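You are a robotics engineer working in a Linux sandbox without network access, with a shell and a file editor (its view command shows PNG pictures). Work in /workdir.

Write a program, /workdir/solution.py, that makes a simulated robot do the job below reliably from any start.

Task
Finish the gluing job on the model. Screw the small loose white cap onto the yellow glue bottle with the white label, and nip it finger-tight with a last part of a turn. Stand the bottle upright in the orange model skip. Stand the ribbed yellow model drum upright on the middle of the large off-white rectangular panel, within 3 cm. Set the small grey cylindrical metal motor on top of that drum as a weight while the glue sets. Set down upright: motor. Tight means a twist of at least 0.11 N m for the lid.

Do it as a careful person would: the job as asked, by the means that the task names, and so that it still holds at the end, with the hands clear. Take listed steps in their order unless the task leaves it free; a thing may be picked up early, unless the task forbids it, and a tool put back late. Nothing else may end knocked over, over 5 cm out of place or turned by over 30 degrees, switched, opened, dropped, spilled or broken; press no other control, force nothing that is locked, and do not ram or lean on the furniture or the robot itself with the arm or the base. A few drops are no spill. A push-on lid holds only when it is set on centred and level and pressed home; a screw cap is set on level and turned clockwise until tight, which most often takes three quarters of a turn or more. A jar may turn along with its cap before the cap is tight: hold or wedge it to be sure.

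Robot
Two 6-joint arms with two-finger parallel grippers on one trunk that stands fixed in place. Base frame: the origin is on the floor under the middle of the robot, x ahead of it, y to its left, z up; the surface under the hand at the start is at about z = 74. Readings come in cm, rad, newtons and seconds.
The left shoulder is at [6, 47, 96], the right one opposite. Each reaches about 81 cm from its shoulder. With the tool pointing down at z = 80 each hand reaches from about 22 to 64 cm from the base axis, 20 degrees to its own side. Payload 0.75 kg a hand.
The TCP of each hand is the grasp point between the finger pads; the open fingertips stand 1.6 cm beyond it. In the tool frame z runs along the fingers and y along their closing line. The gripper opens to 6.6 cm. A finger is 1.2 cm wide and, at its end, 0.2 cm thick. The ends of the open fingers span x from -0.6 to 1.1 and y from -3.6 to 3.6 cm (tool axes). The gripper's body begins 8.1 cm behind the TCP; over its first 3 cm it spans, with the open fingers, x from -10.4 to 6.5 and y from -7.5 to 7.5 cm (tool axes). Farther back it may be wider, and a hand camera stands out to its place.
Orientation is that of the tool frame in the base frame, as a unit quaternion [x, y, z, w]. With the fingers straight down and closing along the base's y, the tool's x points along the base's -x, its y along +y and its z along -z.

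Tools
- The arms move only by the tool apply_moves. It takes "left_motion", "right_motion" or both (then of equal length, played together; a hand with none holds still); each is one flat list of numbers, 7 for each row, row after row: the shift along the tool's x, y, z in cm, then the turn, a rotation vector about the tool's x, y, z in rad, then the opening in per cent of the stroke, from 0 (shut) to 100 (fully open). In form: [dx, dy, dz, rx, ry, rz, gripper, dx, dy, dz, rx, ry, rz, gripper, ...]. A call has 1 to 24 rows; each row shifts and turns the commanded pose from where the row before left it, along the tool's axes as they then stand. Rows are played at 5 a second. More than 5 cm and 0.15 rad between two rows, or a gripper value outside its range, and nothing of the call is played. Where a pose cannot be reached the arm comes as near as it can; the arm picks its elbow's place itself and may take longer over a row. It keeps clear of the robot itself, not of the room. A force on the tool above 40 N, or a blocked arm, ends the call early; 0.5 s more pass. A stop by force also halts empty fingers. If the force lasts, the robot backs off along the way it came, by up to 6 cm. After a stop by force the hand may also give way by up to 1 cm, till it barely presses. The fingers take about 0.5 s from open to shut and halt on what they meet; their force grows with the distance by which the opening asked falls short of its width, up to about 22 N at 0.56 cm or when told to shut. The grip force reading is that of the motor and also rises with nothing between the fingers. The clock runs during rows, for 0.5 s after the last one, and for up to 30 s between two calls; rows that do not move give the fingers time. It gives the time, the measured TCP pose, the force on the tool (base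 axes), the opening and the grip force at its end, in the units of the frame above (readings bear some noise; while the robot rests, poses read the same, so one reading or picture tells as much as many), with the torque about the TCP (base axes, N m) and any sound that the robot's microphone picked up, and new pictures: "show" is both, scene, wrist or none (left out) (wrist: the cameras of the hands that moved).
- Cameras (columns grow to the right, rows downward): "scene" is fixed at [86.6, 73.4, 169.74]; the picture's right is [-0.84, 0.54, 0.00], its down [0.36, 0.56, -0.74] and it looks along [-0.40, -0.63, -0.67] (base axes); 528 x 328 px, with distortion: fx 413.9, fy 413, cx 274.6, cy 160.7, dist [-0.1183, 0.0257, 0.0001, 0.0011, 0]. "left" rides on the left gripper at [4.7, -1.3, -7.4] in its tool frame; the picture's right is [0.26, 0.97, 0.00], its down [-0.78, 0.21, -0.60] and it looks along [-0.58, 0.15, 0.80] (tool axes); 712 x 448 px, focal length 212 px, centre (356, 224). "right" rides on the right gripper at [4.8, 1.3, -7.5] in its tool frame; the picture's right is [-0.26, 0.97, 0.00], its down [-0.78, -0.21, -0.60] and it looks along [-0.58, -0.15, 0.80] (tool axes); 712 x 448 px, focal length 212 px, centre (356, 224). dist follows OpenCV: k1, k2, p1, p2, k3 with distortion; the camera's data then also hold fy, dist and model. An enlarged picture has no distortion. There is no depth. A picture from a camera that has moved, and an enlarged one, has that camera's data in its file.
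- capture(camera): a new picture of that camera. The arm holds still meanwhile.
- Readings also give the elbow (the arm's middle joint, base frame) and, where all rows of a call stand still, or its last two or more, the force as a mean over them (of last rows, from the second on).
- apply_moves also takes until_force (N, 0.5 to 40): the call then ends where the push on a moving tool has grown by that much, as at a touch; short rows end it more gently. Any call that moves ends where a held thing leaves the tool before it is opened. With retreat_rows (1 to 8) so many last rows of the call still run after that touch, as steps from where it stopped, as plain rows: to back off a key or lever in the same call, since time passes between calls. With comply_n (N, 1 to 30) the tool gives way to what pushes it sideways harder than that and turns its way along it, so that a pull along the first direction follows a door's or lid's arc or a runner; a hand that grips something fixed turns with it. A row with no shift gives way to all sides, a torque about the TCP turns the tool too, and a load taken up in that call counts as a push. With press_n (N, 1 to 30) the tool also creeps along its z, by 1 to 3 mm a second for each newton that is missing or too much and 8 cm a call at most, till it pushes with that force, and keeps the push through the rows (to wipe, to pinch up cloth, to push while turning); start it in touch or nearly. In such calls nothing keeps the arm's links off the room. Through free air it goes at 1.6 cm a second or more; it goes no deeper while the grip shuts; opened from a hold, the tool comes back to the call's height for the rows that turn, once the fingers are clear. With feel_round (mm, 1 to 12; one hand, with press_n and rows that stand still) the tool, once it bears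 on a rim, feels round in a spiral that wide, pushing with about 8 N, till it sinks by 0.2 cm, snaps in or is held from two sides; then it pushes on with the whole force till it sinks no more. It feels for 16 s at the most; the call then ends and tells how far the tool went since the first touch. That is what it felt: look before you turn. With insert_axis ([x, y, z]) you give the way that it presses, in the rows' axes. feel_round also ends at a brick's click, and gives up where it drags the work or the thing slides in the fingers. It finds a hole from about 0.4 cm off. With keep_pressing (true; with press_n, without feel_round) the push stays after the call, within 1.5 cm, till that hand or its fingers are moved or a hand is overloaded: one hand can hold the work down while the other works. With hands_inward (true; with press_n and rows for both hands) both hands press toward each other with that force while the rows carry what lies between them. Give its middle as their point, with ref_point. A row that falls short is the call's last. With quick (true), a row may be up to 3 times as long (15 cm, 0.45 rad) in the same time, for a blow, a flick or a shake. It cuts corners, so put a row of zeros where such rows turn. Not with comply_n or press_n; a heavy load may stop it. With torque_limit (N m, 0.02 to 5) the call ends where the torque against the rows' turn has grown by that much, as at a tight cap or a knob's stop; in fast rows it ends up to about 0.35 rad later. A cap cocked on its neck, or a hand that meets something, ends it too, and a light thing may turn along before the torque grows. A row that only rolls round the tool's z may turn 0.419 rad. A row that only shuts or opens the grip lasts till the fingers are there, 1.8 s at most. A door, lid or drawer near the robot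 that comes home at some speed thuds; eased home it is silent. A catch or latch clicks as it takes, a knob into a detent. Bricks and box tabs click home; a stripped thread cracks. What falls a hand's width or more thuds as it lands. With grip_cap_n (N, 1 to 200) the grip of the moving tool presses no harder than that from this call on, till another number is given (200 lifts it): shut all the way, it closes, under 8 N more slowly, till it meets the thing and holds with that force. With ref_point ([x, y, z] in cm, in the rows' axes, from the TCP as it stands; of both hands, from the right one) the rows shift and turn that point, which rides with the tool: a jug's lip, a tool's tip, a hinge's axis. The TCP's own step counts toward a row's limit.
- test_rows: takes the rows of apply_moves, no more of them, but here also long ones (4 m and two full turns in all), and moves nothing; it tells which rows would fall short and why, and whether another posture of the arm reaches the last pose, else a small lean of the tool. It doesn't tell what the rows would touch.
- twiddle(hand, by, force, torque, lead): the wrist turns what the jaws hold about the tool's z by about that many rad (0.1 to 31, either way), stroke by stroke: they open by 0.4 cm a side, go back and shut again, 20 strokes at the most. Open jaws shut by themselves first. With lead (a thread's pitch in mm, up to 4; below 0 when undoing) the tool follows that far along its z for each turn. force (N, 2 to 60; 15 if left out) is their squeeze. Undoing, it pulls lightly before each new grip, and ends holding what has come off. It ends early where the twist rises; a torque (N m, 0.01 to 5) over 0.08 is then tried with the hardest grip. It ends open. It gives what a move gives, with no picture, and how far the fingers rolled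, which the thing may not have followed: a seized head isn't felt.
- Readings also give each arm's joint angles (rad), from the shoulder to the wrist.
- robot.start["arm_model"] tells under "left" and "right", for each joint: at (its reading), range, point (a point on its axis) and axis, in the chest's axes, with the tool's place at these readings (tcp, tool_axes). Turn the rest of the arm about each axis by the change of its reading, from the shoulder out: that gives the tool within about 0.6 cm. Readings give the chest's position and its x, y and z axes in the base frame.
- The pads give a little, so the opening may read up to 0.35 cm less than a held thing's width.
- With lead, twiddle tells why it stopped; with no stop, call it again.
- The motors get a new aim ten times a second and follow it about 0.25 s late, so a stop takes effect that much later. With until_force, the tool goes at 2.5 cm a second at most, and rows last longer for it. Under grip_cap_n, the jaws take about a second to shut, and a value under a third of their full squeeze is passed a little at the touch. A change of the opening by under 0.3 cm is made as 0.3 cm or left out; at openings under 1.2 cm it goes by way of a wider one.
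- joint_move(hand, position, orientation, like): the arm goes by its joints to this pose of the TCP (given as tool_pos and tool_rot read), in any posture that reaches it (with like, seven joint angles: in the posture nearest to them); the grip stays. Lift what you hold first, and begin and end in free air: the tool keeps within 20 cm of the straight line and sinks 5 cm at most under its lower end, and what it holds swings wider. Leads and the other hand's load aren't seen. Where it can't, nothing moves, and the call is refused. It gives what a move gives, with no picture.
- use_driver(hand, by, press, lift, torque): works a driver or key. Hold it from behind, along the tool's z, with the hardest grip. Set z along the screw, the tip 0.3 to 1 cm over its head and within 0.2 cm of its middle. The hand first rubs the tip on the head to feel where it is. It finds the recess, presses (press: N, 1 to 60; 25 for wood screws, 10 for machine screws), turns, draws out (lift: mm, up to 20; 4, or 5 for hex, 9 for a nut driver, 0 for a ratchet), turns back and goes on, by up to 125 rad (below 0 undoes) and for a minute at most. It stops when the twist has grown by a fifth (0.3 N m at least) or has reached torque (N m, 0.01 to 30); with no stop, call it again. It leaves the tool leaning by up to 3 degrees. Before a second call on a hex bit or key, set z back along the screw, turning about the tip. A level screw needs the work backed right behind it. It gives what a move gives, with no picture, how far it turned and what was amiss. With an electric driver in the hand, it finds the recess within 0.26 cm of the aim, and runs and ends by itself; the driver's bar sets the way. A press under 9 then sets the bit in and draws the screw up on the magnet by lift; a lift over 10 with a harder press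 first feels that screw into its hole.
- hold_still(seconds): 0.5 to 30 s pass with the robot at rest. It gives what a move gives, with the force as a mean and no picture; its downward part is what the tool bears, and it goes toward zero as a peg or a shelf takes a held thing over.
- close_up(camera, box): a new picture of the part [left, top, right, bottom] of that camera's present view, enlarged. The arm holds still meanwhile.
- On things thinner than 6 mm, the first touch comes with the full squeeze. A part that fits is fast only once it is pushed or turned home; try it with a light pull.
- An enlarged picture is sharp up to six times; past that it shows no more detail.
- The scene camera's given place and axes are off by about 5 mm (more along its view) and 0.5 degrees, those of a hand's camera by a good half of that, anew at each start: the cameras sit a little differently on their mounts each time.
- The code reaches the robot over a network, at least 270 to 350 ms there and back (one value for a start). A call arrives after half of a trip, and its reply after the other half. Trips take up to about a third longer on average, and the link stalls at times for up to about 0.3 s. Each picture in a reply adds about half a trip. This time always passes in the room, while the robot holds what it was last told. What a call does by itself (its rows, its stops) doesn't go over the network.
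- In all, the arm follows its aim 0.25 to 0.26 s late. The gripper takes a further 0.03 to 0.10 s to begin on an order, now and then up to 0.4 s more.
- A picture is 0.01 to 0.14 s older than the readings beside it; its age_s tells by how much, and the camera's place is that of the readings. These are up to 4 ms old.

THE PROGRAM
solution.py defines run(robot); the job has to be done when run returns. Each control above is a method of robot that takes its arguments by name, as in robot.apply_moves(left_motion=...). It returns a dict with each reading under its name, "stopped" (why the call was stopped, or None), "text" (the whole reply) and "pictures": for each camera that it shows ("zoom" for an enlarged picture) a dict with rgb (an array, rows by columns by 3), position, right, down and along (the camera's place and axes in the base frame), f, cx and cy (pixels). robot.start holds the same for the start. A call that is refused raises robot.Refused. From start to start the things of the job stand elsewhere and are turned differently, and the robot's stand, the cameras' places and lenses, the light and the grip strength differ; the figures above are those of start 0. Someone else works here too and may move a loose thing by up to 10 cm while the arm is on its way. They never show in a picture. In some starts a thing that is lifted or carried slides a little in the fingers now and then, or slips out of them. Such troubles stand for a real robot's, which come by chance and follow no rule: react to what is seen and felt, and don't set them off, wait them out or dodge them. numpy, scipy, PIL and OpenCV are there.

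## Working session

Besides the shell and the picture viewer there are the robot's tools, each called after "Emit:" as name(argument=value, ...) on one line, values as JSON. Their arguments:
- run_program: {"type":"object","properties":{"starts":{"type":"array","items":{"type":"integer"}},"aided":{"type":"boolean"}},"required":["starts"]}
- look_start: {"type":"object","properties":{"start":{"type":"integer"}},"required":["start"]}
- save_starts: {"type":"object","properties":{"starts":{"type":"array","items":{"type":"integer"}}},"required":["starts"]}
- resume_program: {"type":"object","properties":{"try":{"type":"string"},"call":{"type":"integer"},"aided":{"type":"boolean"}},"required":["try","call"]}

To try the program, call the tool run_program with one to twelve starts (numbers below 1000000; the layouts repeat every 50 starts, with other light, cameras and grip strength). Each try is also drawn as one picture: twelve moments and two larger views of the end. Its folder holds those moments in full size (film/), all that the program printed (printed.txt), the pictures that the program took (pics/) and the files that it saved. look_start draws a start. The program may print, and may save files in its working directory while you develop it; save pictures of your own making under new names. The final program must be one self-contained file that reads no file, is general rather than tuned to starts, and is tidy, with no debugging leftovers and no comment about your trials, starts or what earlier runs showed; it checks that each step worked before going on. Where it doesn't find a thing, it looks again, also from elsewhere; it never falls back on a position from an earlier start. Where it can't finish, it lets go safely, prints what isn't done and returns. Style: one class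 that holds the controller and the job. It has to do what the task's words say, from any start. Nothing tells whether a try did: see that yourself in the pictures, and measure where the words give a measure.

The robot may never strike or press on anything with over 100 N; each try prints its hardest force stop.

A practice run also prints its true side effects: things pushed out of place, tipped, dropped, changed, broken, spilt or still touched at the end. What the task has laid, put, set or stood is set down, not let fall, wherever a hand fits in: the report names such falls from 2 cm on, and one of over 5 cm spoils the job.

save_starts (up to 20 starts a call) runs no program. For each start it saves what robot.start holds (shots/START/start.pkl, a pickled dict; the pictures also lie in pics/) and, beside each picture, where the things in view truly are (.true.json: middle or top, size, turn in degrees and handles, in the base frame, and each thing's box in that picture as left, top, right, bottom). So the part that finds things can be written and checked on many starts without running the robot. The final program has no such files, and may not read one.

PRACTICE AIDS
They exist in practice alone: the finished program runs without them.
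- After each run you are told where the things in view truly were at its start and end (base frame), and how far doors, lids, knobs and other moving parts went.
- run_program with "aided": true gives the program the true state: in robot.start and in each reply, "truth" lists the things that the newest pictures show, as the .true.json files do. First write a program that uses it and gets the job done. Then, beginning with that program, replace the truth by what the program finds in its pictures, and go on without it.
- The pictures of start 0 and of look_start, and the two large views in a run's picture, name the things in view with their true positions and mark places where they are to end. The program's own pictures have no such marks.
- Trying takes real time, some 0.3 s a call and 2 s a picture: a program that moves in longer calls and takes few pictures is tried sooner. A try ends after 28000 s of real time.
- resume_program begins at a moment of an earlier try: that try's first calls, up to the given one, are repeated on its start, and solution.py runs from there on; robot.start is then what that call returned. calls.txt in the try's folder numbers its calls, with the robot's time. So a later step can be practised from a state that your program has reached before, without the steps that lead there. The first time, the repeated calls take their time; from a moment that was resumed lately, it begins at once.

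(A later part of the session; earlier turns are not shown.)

```bash
cd /workdir && ls && wc -l src/*.py && cat src/a_head.py src/b_arm.py
```

```text
__pycache__
build.sh
calib1.py
calib2.py
colstat.py
data
dataset.py
dev.py
devlib.py
ed.py
fing.py
fing2.py
fing3.py
job.py
loads.py
mont.py
mont_s.py
offl.py
ortho.py
pics
reg.py
runs
shots
solution.py
src
start0
t1.py
t10.py
t11.py
t12.py
t13.py
t14.py
t15.py
t16.py
t17.py
t18.py
t19.py
t2.py
t20.py
t21.py
t3.py
t4.py
t5.py
t6.py
t7.py
t8.py
t9.py
tab.py
v
views.pkl
  116 src/a_head.py
  122 src/b_arm.py
  200 src/c_view.py
  182 src/d_thing.py
   86 src/e_plan.py
  292 src/g_ctrl.py
  187 src/h_job.py
  167 src/i_cap.py
   79 src/j_main.py
 1431 total
"""Cap the glue bottle, stand it in the skip, and stack drum and motor on the panel.

The readings of the hands are some degrees and millimetres off, so all work is done in the frame of
a map of the bench top: each hand picture is matched to the bench's texture, which gives the hand's
true pose, and the things are measured by fitting their outlines in those pictures.
Lengths are in cm, angles in rad.
"""
import functools
import itertools
import math
from types import SimpleNamespace

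import cv2
import numpy as np
from scipy import ndimage
from scipy.optimize import least_squares, minimize
from scipy.spatial.transform import Rotation

BENCH_Z = 74.0
UP = np.array([0.0, 0.0, 1.0])
WORK_MIDDLE = np.array([42.0, 0.0, BENCH_Z])

# The map of the bench top: its corner, the side of a cell and the number of cells.
MAP_CORNER = np.array([16.0, -48.0])
MAP_CELL = 0.125
MAP_SHAPE = (480, 768)
BENCH_TINT = np.array([1.08, 1.01, 0.91])

# The arms. JOINT_PLAY is how far friction lets each joint trail its aim, SAG how far weight pulls it past.
JOINTS = [0, 1, 3, 4, 5, 6]
JOINT_PLAY = np.array([0.002, 0.02, 0.008, 0.003, 0.004, 0.002])
SAG = np.array([0.0, 0.015, 0.005, 0.0, 0.0, 0.0])
POSE_ERROR = np.array([0.03, 0.012, 0.012, 0.04, 0.04, 0.02, 0.6, 0.6, 0.4, 0.008, 0.008, 0.008])
STROKE = 6.6
FINGERTIP = 1.55
ARM_LENGTH = 60.6
ELBOW_OFFSET = 0.196
WRIST_LENGTH = 20.0

# The point of the pads, in the tool's frame, that is put on a thing's axis, and the rest of the hand.
PAD_POINT = np.array([0.15, 0.0, 0.8])
HAND_BOXES = [((-3.5, -7.8, -10.5), (3.1, 7.8, -6.9)), ((-11.2, -2.4, -13.8), (-3.2, 2.4, -9.2)),
              ((2.8, -2.9, -10.0), (6.7, 2.9, -6.4)), ((-3.6, -3.6, -25.0), (3.6, 3.6, -10.0))]
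LEANS = np.radians([0, 10, 20, 28, 35, 42])
SWINGS = np.radians(sorted(range(-90, 91, 15), key=abs))
MARGINS = (0.6, 1.4, 2.4)

# Places of the left hand, mirrored for the right one: at rest, and to look at the bench (x, y, lean).
PARK = np.array([24.0, 40.0, 100.0])
LOOKOUTS = [(27, 9, 0.0), (36, 24, 0.0), (44, 11, 0.15)]
LOOKOUT_Z = 102.0
SCENE_TILES = list(itertools.product([(21, 45), (43, 66)], [(-38, -11), (-13, 13), (11, 38)]))
SEARCH_AREA = np.array([27.0, 45.0])
# Scores of a fit: good enough for a thing where it is expected, and beyond doubt.
FAIR, SURE = 0.4, 0.8
CARRY_HEIGHT = 1.6
EXTRA_HEIGHT = 1.0
SKIP_FLOOR = 0.4
RELAY_COST = 2.5

# Capping: how the other hand holds the bottle, and how far the cap's hand may roll beside it.
HOLD_LEAN = math.radians(79)
HOLD_HEIGHT = 6.0
NECK_TOP = 9.8
CAP_DEPTH = 1.0
FREE_ROLL = 0.6
STOP_TORQUE = 0.15
NIP_TORQUE = 0.24

# Edges of a finger as the hand's camera sees them, with y counted outward from the pad's tip:
# two ends, and the stretch between them that is in view.
PAD_EDGES = [((-0.1, 0.0, 1.55), (-2.47, 0.66, -4.97), 0.03, 0.95, 24),
             ((0.91, 0.0, 1.55), (-0.1, 0.0, 1.55), 0.15, 0.85, 8)]
NEAR_BACK_EDGE = ((0.91, 0.16, 1.55), (1.61, 2.31, -2.9), 0.05, 0.7, 16)
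FAR_BACK_EDGE = ((0.91, 0.05, 1.55), (1.54, 2.77, -2.78), 0.05, 0.7, 16)
# Sections through a finger: z, x from and to, y from and to.
FINGER_SECTIONS = [(1.55, -0.1, 0.9, 0.0, 0.2), (-3.0, -1.8, 1.6, 0.45, 2.4), (-4.3, -2.4, 2.25, 0.6, 2.9),
                   (-5.4, -3.0, 2.4, 0.65, 3.0), (-7.0, -3.0, 2.2, 0.7, 2.9), (-8.1, -2.6, 2.0, 0.7, 2.9)]


def turn(vector):
    """The rotation matrix of a rotation vector."""
    angle = math.sqrt(float(np.dot(vector, vector)))
    if angle < 1e-12:
        return np.eye(3)
    x, y, z = np.asarray(vector) / angle
    cross = np.array([[0, -z, y], [z, 0, -x], [-y, x, 0]])
    return np.eye(3) + math.sin(angle) * cross + (1 - math.cos(angle)) * cross @ cross


def turn_vector(matrix):
    return Rotation.from_matrix(matrix).as_rotvec()


def norm(vectors):
    return np.linalg.norm(vectors, axis=-1)


def ramp(values, low, high):
    return np.clip((values - low) / (high - low), 0.0, 1.0)


def wrap(angle):
    return (angle + math.pi) % (2 * math.pi) - math.pi


def on_bench(xy, height=0.0):
    xy = np.asarray(xy, float)[..., :2]
    return np.concatenate([xy, np.full(xy.shape[:-1] + (1,), BENCH_Z + height)], axis=-1)


def tool_axes(yaw, lean=0.0):
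    """Fingers leaning from straight down toward the direction yaw, with a level closing line."""
    x, y, down, out = math.cos(yaw), math.sin(yaw), math.cos(lean), math.sin(lean)
    return np.array([[-x * down, -y, x * out], [-y * down, x, y * out], [-out, 0, -down]])


# ---------------------------------------------------------------------------------------------
# Arms

def make_arm(name, start):
    model = start["arm_model"][name]
    chest, chest_axes = np.array(start["chest position"]), np.array(start["chest axes"])
    axes = np.array(model["axis"])[JOINTS] @ chest_axes
    points = chest + np.array(model["point"])[JOINTS] @ chest_axes
    return SimpleNamespace(
        name=name, side=1 if name == "left" else -1,
        rest=np.array(model["at"])[JOINTS], limits=np.array(model["range"])[JOINTS] + [[0.04, -0.04]],
        axes=axes / norm(axes)[:, None], points=points, shoulder=points[1],
        tcp=chest + np.array(model["tcp"]) @ chest_axes,
        tcp_axes=Rotation.from_matrix((np.array(model["tool_axes"]) @ chest_axes).T).as_matrix(),
        error=np.zeros(12), error_cov=np.diag(POSE_ERROR ** 2), seen_at=None,
        q=None, play=np.zeros(6), band=JOINT_PLAY, opening=STROKE, width=STROKE, camera=None, camera_axes=None,
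        held=None, grasp=None, load=None, load_axes=None)


def read_pose(arm, q):
    """Position, axes and Jacobian of the tool as the motors would report them."""
    spin, shift, points, axes = np.eye(3), np.zeros(3), [], []
    for point, axis, angle in zip(arm.points, arm.axes, q - arm.rest):
        points.append(spin @ point + shift)
        axes.append(spin @ axis)
        step = turn(axis * angle)
        spin, shift = spin @ step, shift + spin @ (point - step @ point)
    position, axes = spin @ arm.tcp + shift, np.array(axes)
    return position, spin @ arm.tcp_axes, np.vstack([np.cross(axes, position - points).T, axes.T])


def true_pose(arm, q):
    """The same in the map's frame, with the estimated joint offsets and shift of the frame."""
    position, axes, jacobian = read_pose(arm, q + arm.error[:6])
    spin = turn(arm.error[9:])
    return WORK_MIDDLE + spin @ (position - WORK_MIDDLE) + arm.error[6:9], spin @ axes, jacobian


def posture(arm, position, axes):
    """Rough joint angles for a true pose, with the elbow up and the forearm twisted as little as may be."""
    wrist = position - WRIST_LENGTH * axes[:, 2] - arm.shoulder - arm.error[6:9]
    length, heading = math.hypot(*wrist), math.atan2(wrist[1], wrist[0])
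    rise, fold = math.asin(wrist[2] / length), math.acos(min(1.0, length / ARM_LENGTH))
    down, aside, along = axes[:, 2] @ tool_axes(heading, math.pi / 2 + rise - fold)
    return np.array([heading * arm.axes[0, 2], math.pi / 2 - ELBOW_OFFSET - rise - fold, 2 * fold + ELBOW_OFFSET,
                     math.atan(-aside * arm.side / (down + math.copysign(0.03, down))), math.atan2(down, along), 0.0])


def solve_joints(arm, position, axes, q):
    """Joint angles near q for a true pose. The turn about the vertical gives way a little, so that
    a straight wrist need not spin round."""
    weights = np.array([10, 10, 10, 100, 100, 10.0])
    calm = np.array([0, 0, 0, 1.5, 0, 0])
    q = q.copy()
    for _ in range(40):
        now, now_axes, jacobian = true_pose(arm, q)
        miss = np.r_[position - now, turn_vector(axes @ now_axes.T)] * weights
        jacobian = jacobian * weights[:, None]
        step = np.linalg.solve(jacobian.T @ jacobian + np.diag(calm ** 2 + 0.5), jacobian.T @ miss - calm ** 2 * q)
        q = np.clip(q + step / max(1.0, np.abs(step).max() / 0.25), *arm.limits.T)
        if np.abs(step).max() < 1e-4:
            break
    return q


def learn_pose(arm, view, view_cov):
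    """Kalman update of the arm's error from the measured pose of its camera."""
    position = true_pose(arm, arm.q)[0]
    moved = 1.0 if arm.seen_at is None else min(1.0, 0.15 + norm(position - arm.seen_at) / 15)
    arm.error_cov = arm.error_cov + np.diag(np.r_[[0.003] * 6, [0.12] * 3, [0.001] * 3] ** 2) * moved
    arm.seen_at = position
    before = arm.error.copy()
    for _ in range(3):
        position, axes, jacobian = true_pose(arm, arm.q)
        lever = axes @ arm.camera
        slope = np.zeros((6, 12))
        slope[:3, :6] = jacobian[:3] + np.cross(jacobian[3:].T, lever).T
        slope[3:, :6] = jacobian[3:]
        slope[:3, 6:9] = slope[3:, 9:] = np.eye(3)
        slope[:3, 9:] = np.cross(np.eye(3), position + lever - WORK_MIDDLE).T
        miss = np.r_[view.position - position - lever, turn_vector(view.axes @ (axes @ arm.camera_axes).T)]
        gain = arm.error_cov @ slope.T @ np.linalg.inv(slope @ arm.error_cov @ slope.T + view_cov)
        arm.error = before + gain @ (miss + slope @ (arm.error - before))
    arm.error_cov = (np.eye(12) - gain @ slope) @ arm.error_cov


def rows_along(arm, path):
    """Rows that lead the joints along a path, each aimed ahead by its friction. Also gives that lead at
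    the end, and how far each joint has by then gone in its last direction."""
    q, play, run, rows = arm.q, arm.play, np.zeros(6), []
    position, axes, _ = read_pose(arm, q + play)
    for goal in path:
        run = np.where(run * (goal - q) < 0, 0, run) + goal - q
        q, play = goal, play + (arm.band * np.sign(run) - play) * ramp(np.abs(run), 0.0005, 0.002)
        new_position, new_axes, _ = read_pose(arm, q + play)
        shift, spin = new_position - position, turn_vector(axes.T @ new_axes)
        parts = int(max(norm(shift) / 4.8, norm(spin) / 0.145)) + 1
        for part in range(parts):
            rows.append([*(shift / parts) @ axes @ turn(spin * part / parts), *(spin / parts)])
        position, axes = new_position, new_axes
    return rows, play, run


def eased(length):
    """Fractions of a way that is so many full steps long, with a gentle start and stop."""
    count = max(1, math.ceil(length + min(2.0, length)))
    steps = np.minimum(np.minimum(np.arange(count) + 1, count - np.arange(count)), 3.0)
    return np.cumsum(steps) / steps.sum()


def joint_path(arm, first, last):
    """An eased, straight way between two postures."""
    distance = norm(read_pose(arm, last)[0] - read_pose(arm, first)[0])
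    return first + (last - first) * eased(max(distance / 3.5, np.abs(last - first).max() / 0.11))[:, None]


def finger_corners(width):
    """For each finger the corners of its sections, in the tool's frame."""
    return [np.array([[[x, side * (width / 2 + y), z] for x in (x0, x1) for y in (y0, y1)]
                      for z, x0, x1, y0, y1 in FINGER_SECTIONS]) for side in (-1, 1)]
```

```bash
cd /workdir && cat src/c_view.py src/d_thing.py
```

```text
# ---------------------------------------------------------------------------------------------
# Pictures and the map of the bench

def make_view(picture, axes=None, position=None):
    """An undistorted picture with its camera; axes has the columns right, down and along."""
    if axes is None:
        axes = Rotation.from_matrix(np.array([picture[key] for key in ("right", "down", "along")]).T).as_matrix()
        position = np.array(picture["position"], float)
    rgb = np.ascontiguousarray(picture["rgb"])
    return SimpleNamespace(rgb=rgb, axes=axes, position=position, f=float(picture["f"]),
                           centre=np.array([picture["cx"], picture["cy"]]) - 0.5,
                           size=np.array(rgb.shape[1::-1]), clear=np.ones(rgb.shape[:2], np.uint8),
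                           bench=None, colours=None, likeness={})


def project(view, points):
    local = (points - view.position) @ view.axes
    depth = np.where(local[..., 2:] > 0.2, local[..., 2:], 1e-3)
    return np.clip(view.f * local[..., :2] / depth + view.centre, -2e4, 2e4)


def sample(image, pixels, nearest=False):
    """Values of an image at any array of pixel positions; zero outside it."""
    flat = pixels.reshape(-1, 2).astype(np.float32)
    rows = len(flat) // 1024 + 1
    grid = np.zeros((rows * 1024, 2), np.float32)
    grid[:len(flat)] = flat
    values = cv2.remap(image, grid.reshape(rows, 1024, 2), None, cv2.INTER_NEAREST if nearest else cv2.INTER_LINEAR)
    return values.reshape((rows * 1024,) + image.shape[2:])[:len(flat)].reshape(pixels.shape[:-1] + image.shape[2:])


def blank_out(mask, view, points, margin):
    """Clear the part of a mask that a convex body covers in a view."""
    points = points[(points - view.position) @ view.axes[:, 2] > 0.5]
    if len(points) >= 3:
        hull = cv2.convexHull(project(view, points).astype(np.int32))
        cv2.fillConvexPoly(mask, hull, 0)
        cv2.polylines(mask, [hull], True, 0, max(1, int(2 * margin)))


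def masked(view, bodies):
    """A copy of a view without what these convex bodies cover."""
    copy = SimpleNamespace(**{**vars(view), "clear": view.clear.copy(), "colours": colour_classes(view), "likeness": {}})
    for body in bodies:
        blank_out(copy.clear, view, body, 1)
    return copy


def zoom_box(pixels, size):
    """The box of an enlarged picture that holds these pixels."""
    half = size / 2 * np.clip((np.ptp(pixels, axis=0) / size).max(), 1 / 6, 1 / 1.5)
    middle = np.clip((pixels.min(0) + pixels.max(0)) / 2, half, size - half)
    return [int(round(value)) for value in (*(middle - half), *(middle + half))]


def map_points(cells):
    return on_bench(MAP_CORNER + MAP_CELL * np.asarray(cells))


def bench_texture(view):
    """The view's bench texture on the cells of the map, and how well it is seen at each."""
    if view.bench is None:
        smooth = cv2.GaussianBlur(view.rgb, (0, 0), 1.2).astype(np.float32)
        value = smooth.max(2)
        other = ((value - smooth.min(2)) / (value + 15) > 0.33) | (value > 160)
        other = cv2.morphologyEx(other.astype(np.uint8), cv2.MORPH_OPEN, np.ones((5, 5), np.uint8))
        bare = (1 - cv2.dilate(other, np.ones((7, 7), np.uint8))) * view.clear
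        bare[:2], bare[-2:], bare[:, :2], bare[:, -2:] = 0, 0, 0, 0
        view.bench = np.log(view.rgb.astype(np.float32).mean(2) + 8), bare.astype(np.float32)
    corner = np.c_[MAP_CELL * np.eye(3)[:, :2], map_points([0, 0]) - view.position]
    lens = np.array([[view.f, 0, view.centre[0]], [0, view.f, view.centre[1]], [0, 0, 1]])
    to_pixels = (lens @ view.axes.T @ corner)[:, [1, 0, 2]]
    shade, bare = (cv2.warpPerspective(image, to_pixels, MAP_SHAPE[::-1], flags=flag | cv2.WARP_INVERSE_MAP)
                   for image, flag in zip(view.bench, (cv2.INTER_LINEAR, cv2.INTER_NEAREST)))
    row, column = np.ogrid[:MAP_SHAPE[0], :MAP_SHAPE[1]]
    depth = np.maximum(to_pixels[2, 0] * column + to_pixels[2, 1] * row + to_pixels[2, 2], 1e-3)
    detail = MAP_CELL * view.f * np.sqrt((view.position[2] - BENCH_Z) / depth ** 3)
    bare *= (depth > 1) & (detail > 0.22)
    fine, coarse = (cv2.GaussianBlur(shade * bare, (0, 0), width) / (cv2.GaussianBlur(bare, (0, 0), width) + 1e-4)
                    for width in (1.2, 7))
    return np.tanh((fine - coarse) * bare / 0.08), (bare * np.minimum(detail, 1.2) ** 2).astype(np.float32)


def merge_textures(layers):
    weight = sum(seen for _, seen in layers)
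    return sum(texture * seen for texture, seen in layers) / np.maximum(weight, 1e-6), weight


def match_bench(bench_map, view, reach, half=14, stride=14):
    """Patches of bench that the view shares with the map: rays in the camera's frame, and map points."""
    texture, seen = bench_texture(view)
    box = (2 * half, 2 * half)
    usable = (cv2.blur(np.float32(seen > 0), box) > 0.75) & (cv2.blur(np.float32(bench_map[1] > 0), box) > 0.45)
    pairs = []
    for i, j in itertools.product(*(range(half, size - half, stride) for size in MAP_SHAPE)):
        if not usable[i, j]:
            continue
        top, left = max(0, i - half - reach), max(0, j - half - reach)
        fit = cv2.matchTemplate(bench_map[0][top:i + half + reach, left:j + half + reach],
                                texture[i - half:i + half, j - half:j + half], cv2.TM_CCOEFF_NORMED)
        a, b = np.unravel_index(fit.argmax(), fit.shape)
        if fit[a, b] > 0.5 and 0 < a < fit.shape[0] - 1 and 0 < b < fit.shape[1] - 1:
            pairs.append([i, j, top + half + a + peak_offset(*fit[a - 1:a + 2, b]),
                          left + half + b + peak_offset(*fit[a, b - 1:b + 2])])
    pairs = np.array(pairs).reshape(-1, 4) - 0.5
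    return (map_points(pairs[:, :2]) - view.position) @ view.axes, map_points(pairs[:, 2:])


def peak_offset(before, peak, after):
    return 0.5 * (before - after) / np.minimum(before - 2 * peak + after, -1e-9)


def bench_hits(rays, axes, position):
    rays = rays @ axes.T
    return position + rays * (BENCH_Z - position[2]) / np.minimum(rays[:, 2:], -1e-3)


def register(view, bench_map, doubt):
    """Correct a view's pose by the bench's texture. doubt is how far off, in cm on the bench, it may be.
    Gives the covariance of the pose, or None, with the view unchanged, where too little matches."""
    first_axes, first_position = view.axes, view.position
    for reach in [reach for reach in (40, 10) if reach * MAP_CELL < 3 * doubt] + [4]:
        rays, points = match_bench(bench_map, view, reach)
        good = np.ones(len(rays), bool)
        if reach > 4 and len(rays) >= 12:
            hits = bench_hits(rays, view.axes, view.position)
            good = cv2.findHomography(hits[:, :2], points[:, :2], cv2.RANSAC, 0.3, maxIters=4000)[1].ravel() > 0
        if good.sum() < 12:
            break

        def misses(change):
            hits = bench_hits(rays[good], turn(change[3:]) @ view.axes, view.position + change[:3])
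            return np.r_[(hits - points[good])[:, :2].ravel() / 0.06, change[:3] / doubt, change[3:] * 30 / doubt]
        result = least_squares(misses, np.zeros(6), loss="cauchy")
        view.axes, view.position = turn(result.x[3:]) @ view.axes, view.position + result.x[:3]
        close = norm((bench_hits(rays, view.axes, view.position) - points)) < 0.15
        if reach == 4 and close.sum() >= max(12, 0.5 * len(close)):
            return 4 * np.linalg.inv(result.jac.T @ result.jac) + np.diag([0.01 ** 2] * 3 + [0.0005 ** 2] * 3)
    view.axes, view.position = first_axes, first_position
    return None


def bare_bench(scene_map, hand_views):
    """The cells of the map where two cameras agree on the bench's texture and nothing lies."""
    places = map_points(np.dstack(np.mgrid[:MAP_SHAPE[0], :MAP_SHAPE[1]]))
    layers = [bench_texture(view) for view in hand_views]
    agreed, litter = np.zeros(MAP_SHAPE, np.uint8), np.ones(MAP_SHAPE, np.float32)
    for index, view in enumerate(hand_views):
        rays, points = match_bench(merge_textures([scene_map] + layers[:index] + layers[index + 1:]), view, 4)
        agreed[cells_of(points[norm(bench_hits(rays, view.axes, view.position) - points) < 0.15])] = 1
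        pixels = project(view, places)
        coloured = sample(likeness(view, ("yellow", "orange", "white")), pixels)
        litter = np.where(sample(view.clear, pixels, nearest=True), np.minimum(litter, coloured), litter)
    agreed = cv2.dilate(cv2.morphologyEx(agreed, cv2.MORPH_CLOSE, np.ones((31, 31))), np.ones((15, 15)))
    return agreed * (cv2.blur(litter, (6, 6)) < 0.3)


def scene_tilt(scene, bench_map, hand_views):
    """The turn of the scene camera by which its view of the bench best agrees with the hands' views."""
    matches = [match_bench(bench_map, view, 5) for view in hand_views]

    def misses(change):
        tilted = turn([*change[:2], 0])
        result = [change[:2] / 0.01, change[2:] / 10]
        for view, (rays, points), own in zip(hand_views, matches, change[2:].reshape(-1, 6)):
            hits = bench_hits(rays, turn(own[3:]) @ view.axes, view.position + own[:3])
            result.append((hits - bench_hits(points - scene.position, tilted, scene.position))[:, :2].ravel() / 0.06)
        return np.concatenate(result)
    change = least_squares(misses, np.zeros(2 + 6 * len(hand_views)), loss="cauchy", x_scale="jac", max_nfev=30).x
    return turn([*change[:2], 0])


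def locate_camera(arm, views):
    """The camera's place in the tool's frame, from the outlines of the open fingers in its pictures."""
    points, steps = [], []
    for side in (-1, 1):
        for start, end, first, last, count in PAD_EDGES + [FAR_BACK_EDGE if side == arm.side else NEAR_BACK_EDGE]:
            start, end = (np.array(point) * [1, side, 1] + [0, side * STROKE / 2, 0] for point in (start, end))
            points.extend(start + (end - start) * part for part in np.linspace(first, last, count))
            steps.extend([(end - start) * 0.01] * count)
    points, steps = np.array(points), np.array(steps)
    lens = SimpleNamespace(position=np.zeros(3), axes=arm.camera_axes, f=views[0].f, centre=views[0].centre)

    def contrast(slopes, places):
        pixels = project(lens, points - places[:, None])
        along = project(lens, points + steps - places[:, None]) - pixels
        across = along[..., ::-1] * [1, -1] / norm(along)[..., None]
        return sum(np.tanh(np.abs((sample(slope, pixels) * across).sum(-1)) / 0.06).mean(1) for slope in slopes)

    def slopes_at(blur):
        shades = (cv2.GaussianBlur(np.log(view.rgb.astype(np.float32).mean(2) + 8), (0, 0), blur) for view in views)
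        return [np.dstack(np.gradient(shade)[::-1]) * blur for shade in shades]
    places = arm.camera + np.array(list(itertools.product(np.linspace(-1, 1, 21), repeat=3)))
    best = places[contrast(slopes_at(1.6), places).argmax()]
    slopes = slopes_at(1.0)
    result = minimize(lambda place: -contrast(slopes, place[None])[0], best, method="Nelder-Mead",
                      options={"initial_simplex": best + 0.06 * np.vstack([np.zeros(3), np.eye(3)]), "xatol": 0.003})
    return result.x



# ---------------------------------------------------------------------------------------------
# Finding and measuring the things

def lathe(*profile):
    """The corners of a round, convex part, from pairs of height and radius."""
    angles = np.linspace(0, 2 * math.pi, 48, endpoint=False)
    return np.array([[radius * math.cos(a), radius * math.sin(a), z] for z, radius in profile for a in angles])


def block(*levels):
    """The corners of a square-cut, convex part, from triples of height, half length and half width."""
    return np.array([[x * a, y * b, z] for z, x, y in levels for a in (-1, 1) for b in (-1, 1)])


def make_thing(name, colours, telling, grip_height, *parts, cut=False):
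    """A thing's frame has its origin in the middle of its foot. telling is the score of a fit that sets it
    apart from the clutter. The lower rim of a cut one is no true edge."""
    corners = np.vstack(parts)
    return SimpleNamespace(name=name, colours=colours, telling=telling, grip_height=grip_height, parts=list(parts),
                           round=grip_height is not None, height=corners[:, 2].max(), half=corners[:, :2].max(0),
                           middle=(parts[0].min(0) + parts[0].max(0)) / 2, edges_from=corners[:, 2].min() + cut * 0.01,
                           position=None, axes=np.eye(3))


def make_things():
    """The things of the job, and last the part of the bottle above its label."""
    shoulder = [(6.2, 2.02), (6.5, 2.02), (7.0, 1.89), (7.5, 1.47), (7.95, 1.05)]
    neck = lathe((7.9, 0.8), (NECK_TOP, 0.8))
    return [make_thing("panel", ("white",), 0.68, None, block((0, 7.95, 4.95), (0.8, 7.95, 4.95))),
            make_thing("skip", ("orange", "white"), 0.55, None,
                       block((0, 4.0, 2.85), (4.55, 5.35, 3.25), (4.55, 4.95, 3.95))),
            make_thing("drum", ("yellow",), 0.7, 4.3, lathe((0, 2.1), (6.3, 2.1))),
            make_thing("bottle", ("yellow", "white"), 0.66, 5.4, lathe((0, 1.77), (0.25, 2.02), *shoulder), neck),
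            make_thing("motor", ("green", "white"), 0.6, 3.6,
                       lathe((0, 1.84), (4.95, 1.84)), lathe((4.95, 1.1), (5.6, 0.45))),
            make_thing("cap", ("white",), 0.72, 1.0, lathe((0, 1.1), (1.48, 1.1), (1.6, 1.03))),
            make_thing("neck", ("yellow",), FAIR, HOLD_HEIGHT, lathe(*shoulder), neck, cut=True)]


def colour_classes(view):
    """How much each pixel looks yellow, orange, white or grey-green, judged against the bench's grey."""
    if view.colours is None:
        rgb = cv2.GaussianBlur(view.rgb, (0, 0), 0.8).astype(np.float32)
        few = rgb[::4, ::4][view.clear[::4, ::4] > 0]
        grey = few[(np.ptp(few, axis=1) < 0.3 * few.max(1) + 4) & (few.max(1) < 130) & (few.max(1) > 20)]
        bench = np.median(grey, axis=0) if len(grey) > 200 else np.array([64, 60, 54.0])
        value = rgb.max(2)
        tint = bench / bench.mean() / BENCH_TINT
        red, green, blue = np.moveaxis(rgb / (1 + (tint - 1) * ramp(value, 255, 235)[..., None]), 2, 0)
        colour = (np.maximum(red, green) - blue) / (value + 10)
        hue = (green - blue) / np.maximum(red - blue, 1)
        view.colours = {
            "yellow": ramp(colour, 0.3, 0.45) * ramp(hue, 0.58, 0.68)
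            + ramp(colour, 0.08, 0.16) * ramp(np.minimum(red, green), 225, 240),
            "orange": ramp(colour + 0.25 * ramp(value, 170, 220), 0.45, 0.6) * ramp(hue, 0.7, 0.6),
            "white": ramp(np.abs(colour), 0.33, 0.22) * ramp(value - bench.max(), 5, 80),
            "green": ramp((green - red) / (value + 10), -0.01, 0.03) * ramp(colour, 0.4, 0.3) * ramp(colour, 0.0, 0.04)}
        view.colours = {name: np.minimum(image, 1).astype(np.float32) for name, image in view.colours.items()}
    return view.colours


def likeness(view, colours):
    if colours not in view.likeness:
        view.likeness[colours] = np.maximum.reduce([colour_classes(view)[name] for name in colours]) * view.clear
    return view.likeness[colours]


def outline(view, thing, position, axes, count=90):
    """Points, in the thing's frame, that lie on its outline in a view, and the outward normals there."""
    hulls = []
    for part in thing.parts:
        pixels = project(view, position + part @ axes.T)
        order = cv2.convexHull(pixels.astype(np.float32), returnPoints=False).ravel()
        order = np.r_[order, order[0]]
        hulls.append((part[order], pixels[order], np.diff(pixels[order], axis=0)))
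    spacing = sum(norm(sides).sum() for _, _, sides in hulls) / count + 1e-6
    points, normals = [], []
    for corners, pixels, sides in hulls:
        way = np.r_[0, np.cumsum(norm(sides) + 1e-9)]
        stops = np.interp(np.arange(spacing / 2, way[-1], spacing), way, np.arange(len(way)))
        side, part = stops.astype(int), (stops % 1)[:, None]
        places = pixels[side] + sides[side] * part
        shown = np.ones(len(side), bool)
        for _, other, other_sides in hulls:
            if other is not pixels:
                offsets = places[:, None] - other[:-1]
                shown &= (offsets[..., 0] * other_sides[:, 1] > offsets[..., 1] * other_sides[:, 0]).any(1)
        points.append((corners[side] + (corners[side + 1] - corners[side]) * part)[shown])
        normals.append((sides[side, ::-1] * [1, -1] / (norm(sides[side])[:, None] + 1e-9))[shown])
    return np.vstack(points), np.vstack(normals)


def find_edges(view, thing, position, axes, reach):
    """For points of the outline: where the edge lies along the normal (cm), how sure that is (0 to 1),
    and how the outline would follow a shift and a turn of the thing."""
    points, normals = outline(view, thing, position, axes)
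    levers = points @ axes.T
    local = (position + levers - view.position) @ view.axes
    pixels = project(view, position + levers)
    shown = (local[:, 2] > 2) & (sample(view.clear, pixels, nearest=True) > 0) & (points[:, 2] >= thing.edges_from)
    levers, local, pixels, normals = levers[shown], local[shown], pixels[shown], normals[shown]
    scale = view.f / local[:, 2]
    step = np.maximum(reach * scale / 8, 0.5)[:, None]
    offsets = np.arange(-24, 25) * step
    line = pixels[:, None] + normals[:, None] * offsets[..., None]
    colour, like = sample(view.rgb, line).astype(np.float32), sample(likeness(view, thing.colours), line)
    change = norm(ndimage.gaussian_filter1d(colour, 1.2, axis=1, order=1)) * 5
    inside, outside = (ndimage.uniform_filter1d(like, 5, axis=1, origin=origin) for origin in (2, -2))
    inside, outside = np.roll(inside, 1, axis=1), np.roll(outside, -1, axis=1)
    edge = np.sqrt(change / 60) * (change / (change + 12)) * inside * (1 - 0.8 * outside)
    edge *= ndimage.minimum_filter1d(sample(view.clear, line, nearest=True), 7, axis=1)
    peaks = (change[:, 1:-1] >= change[:, :-2]) & (change[:, 1:-1] > change[:, 2:])
    merit = edge[:, 1:-1] * peaks * np.exp(-0.5 * (np.arange(-23, 24) / 9) ** 2)
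    row, best = np.arange(len(line)), merit.argmax(1) + 1
    found = offsets[row, best] + step[:, 0] * np.clip(peak_offset(*(change[row, best + i] for i in (-1, 0, 1))), -1, 1)
    pull = np.c_[normals, -(normals * local[:, :2]).sum(1) / local[:, 2]] @ view.axes.T
    middle = project(view, position + axes @ thing.middle)
    core, halo = middle + (pixels - middle) * 0.6, pixels + normals * (0.5 * scale[:, None] + 1)
    fill = np.subtract(*(sample(likeness(view, thing.colours), at).sum() / (sample(view.clear, at).sum() + 1)
                         for at in (core, halo)))
    return SimpleNamespace(fill=fill, miss=found / scale, sure=ramp(merit.max(1, initial=0), 0.03, 0.4), pixel=1 / scale,
                           slope=np.c_[pull, np.cross(levers, pull)])


def fit_outline(views, thing, position, axes, doubt, reach):
    """The pose at which a thing's outline lies on the edges in the views. doubt is the covariance of
    the given pose; its score, from 0 to 1, is the part of the outline that the better views show."""
    change = np.zeros(6)
    for reach in [reach] + [fine for fine in (0.6, 0.35, 0.2) if fine <= reach] + [0.12, 0.12]:
        edges = [find_edges(view, thing, position + change[:3], turn(change[3:]) @ axes, reach) for view in views]
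        miss, sure, pixel, slope = (np.concatenate([getattr(found, key) for found in edges])
                                    for key in ("miss", "sure", "pixel", "slope"))
        miss, noise = miss + slope @ change, np.hypot(0.7 * pixel, 0.04)
        for slack in (reach, reach / 2, reach / 4, reach / 4):
            weights = sure / noise ** 2 / (1 + (miss - slope @ change) ** 2 / (slack ** 2 + noise ** 2)) ** 2 / 8
            change = doubt @ np.linalg.solve((slope.T * weights) @ slope @ doubt + np.eye(6), slope.T @ (weights * miss))
    shown = {}
    for view, found in zip(views, edges):
        if len(found.miss) > (35 if thing.round else 20):
            part = np.mean(found.sure * (np.abs(found.miss) < 0.1 + found.pixel)) * ramp(found.fill, 0.0, 0.45)
            shown[tuple(view.position)] = max(part, shown.get(tuple(view.position), 0))
    score = np.mean(sorted(shown.values())[len(shown) // 3:]) if shown else math.nan
    return SimpleNamespace(position=position + change[:3], axes=turn(change[3:]) @ axes, score=score)


def fit_upright(views, thing, position, axes):
    return fit_outline(views, thing, position, axes, np.diag([1, 1, 0, 0, 0, 0 if thing.round else 0.2]) ** 2, 0.6)


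def best_of(fits, least):
    return max((fit for fit in fits if fit.score > least), key=lambda fit: fit.score, default=None)


def bodies_of(thing):
    return [thing.position + part @ thing.axes.T for part in thing.parts]


def likely_poses(views, thing, allowed):
    """Upright poses on the bench at which the views show a patch of the thing's colour and size, the best first."""
    cell = 2 * MAP_CELL
    places = map_points(np.dstack(np.mgrid[:MAP_SHAPE[0]:2, :MAP_SHAPE[1]:2]))
    span = int((norm(thing.half) + 1) / cell)
    offsets = np.dstack(np.mgrid[-span:span + 1, -span:span + 1]) * cell
    yaws = [0.0] if thing.round else np.arange(12) * math.pi / 12
    scores = np.ones((len(yaws),) + places.shape[:2])
    body = thing.parts[0]
    wide = body[body[:, 0] > 0.95 * thing.half[0], 2]
    for height in (wide.min(), wide.max()):
        pixels = [project(view, places + height * UP) for view in views]
        layer = sum(sample(likeness(view, thing.colours), at) for view, at in zip(views, pixels))
        layer /= 0.3 + sum(sample(view.clear, at) for view, at in zip(views, pixels))
        for score, yaw in zip(scores, yaws):
            gap = (np.abs(offsets @ turn([0, 0, yaw])[:2, :2]) - thing.half).max(-1)
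            gap = norm(offsets) - thing.half[0] if thing.round else gap
            inside, ring = gap < 0, (gap > 0.2) & (gap < 1)
            np.minimum(score, cv2.filter2D(layer, -1, inside / inside.sum() - ring / ring.sum()), out=score)
    best = scores.max(0)
    peaks = np.argwhere((best == ndimage.maximum_filter(best, 7)) & (best > 0.04) & allowed(places))
    peaks = sorted(map(tuple, peaks), key=lambda peak: -best[peak])
    return [(places[peak], turn([0, 0, yaws[scores[:, peak[0], peak[1]].argmax()]])) for peak in peaks]
```

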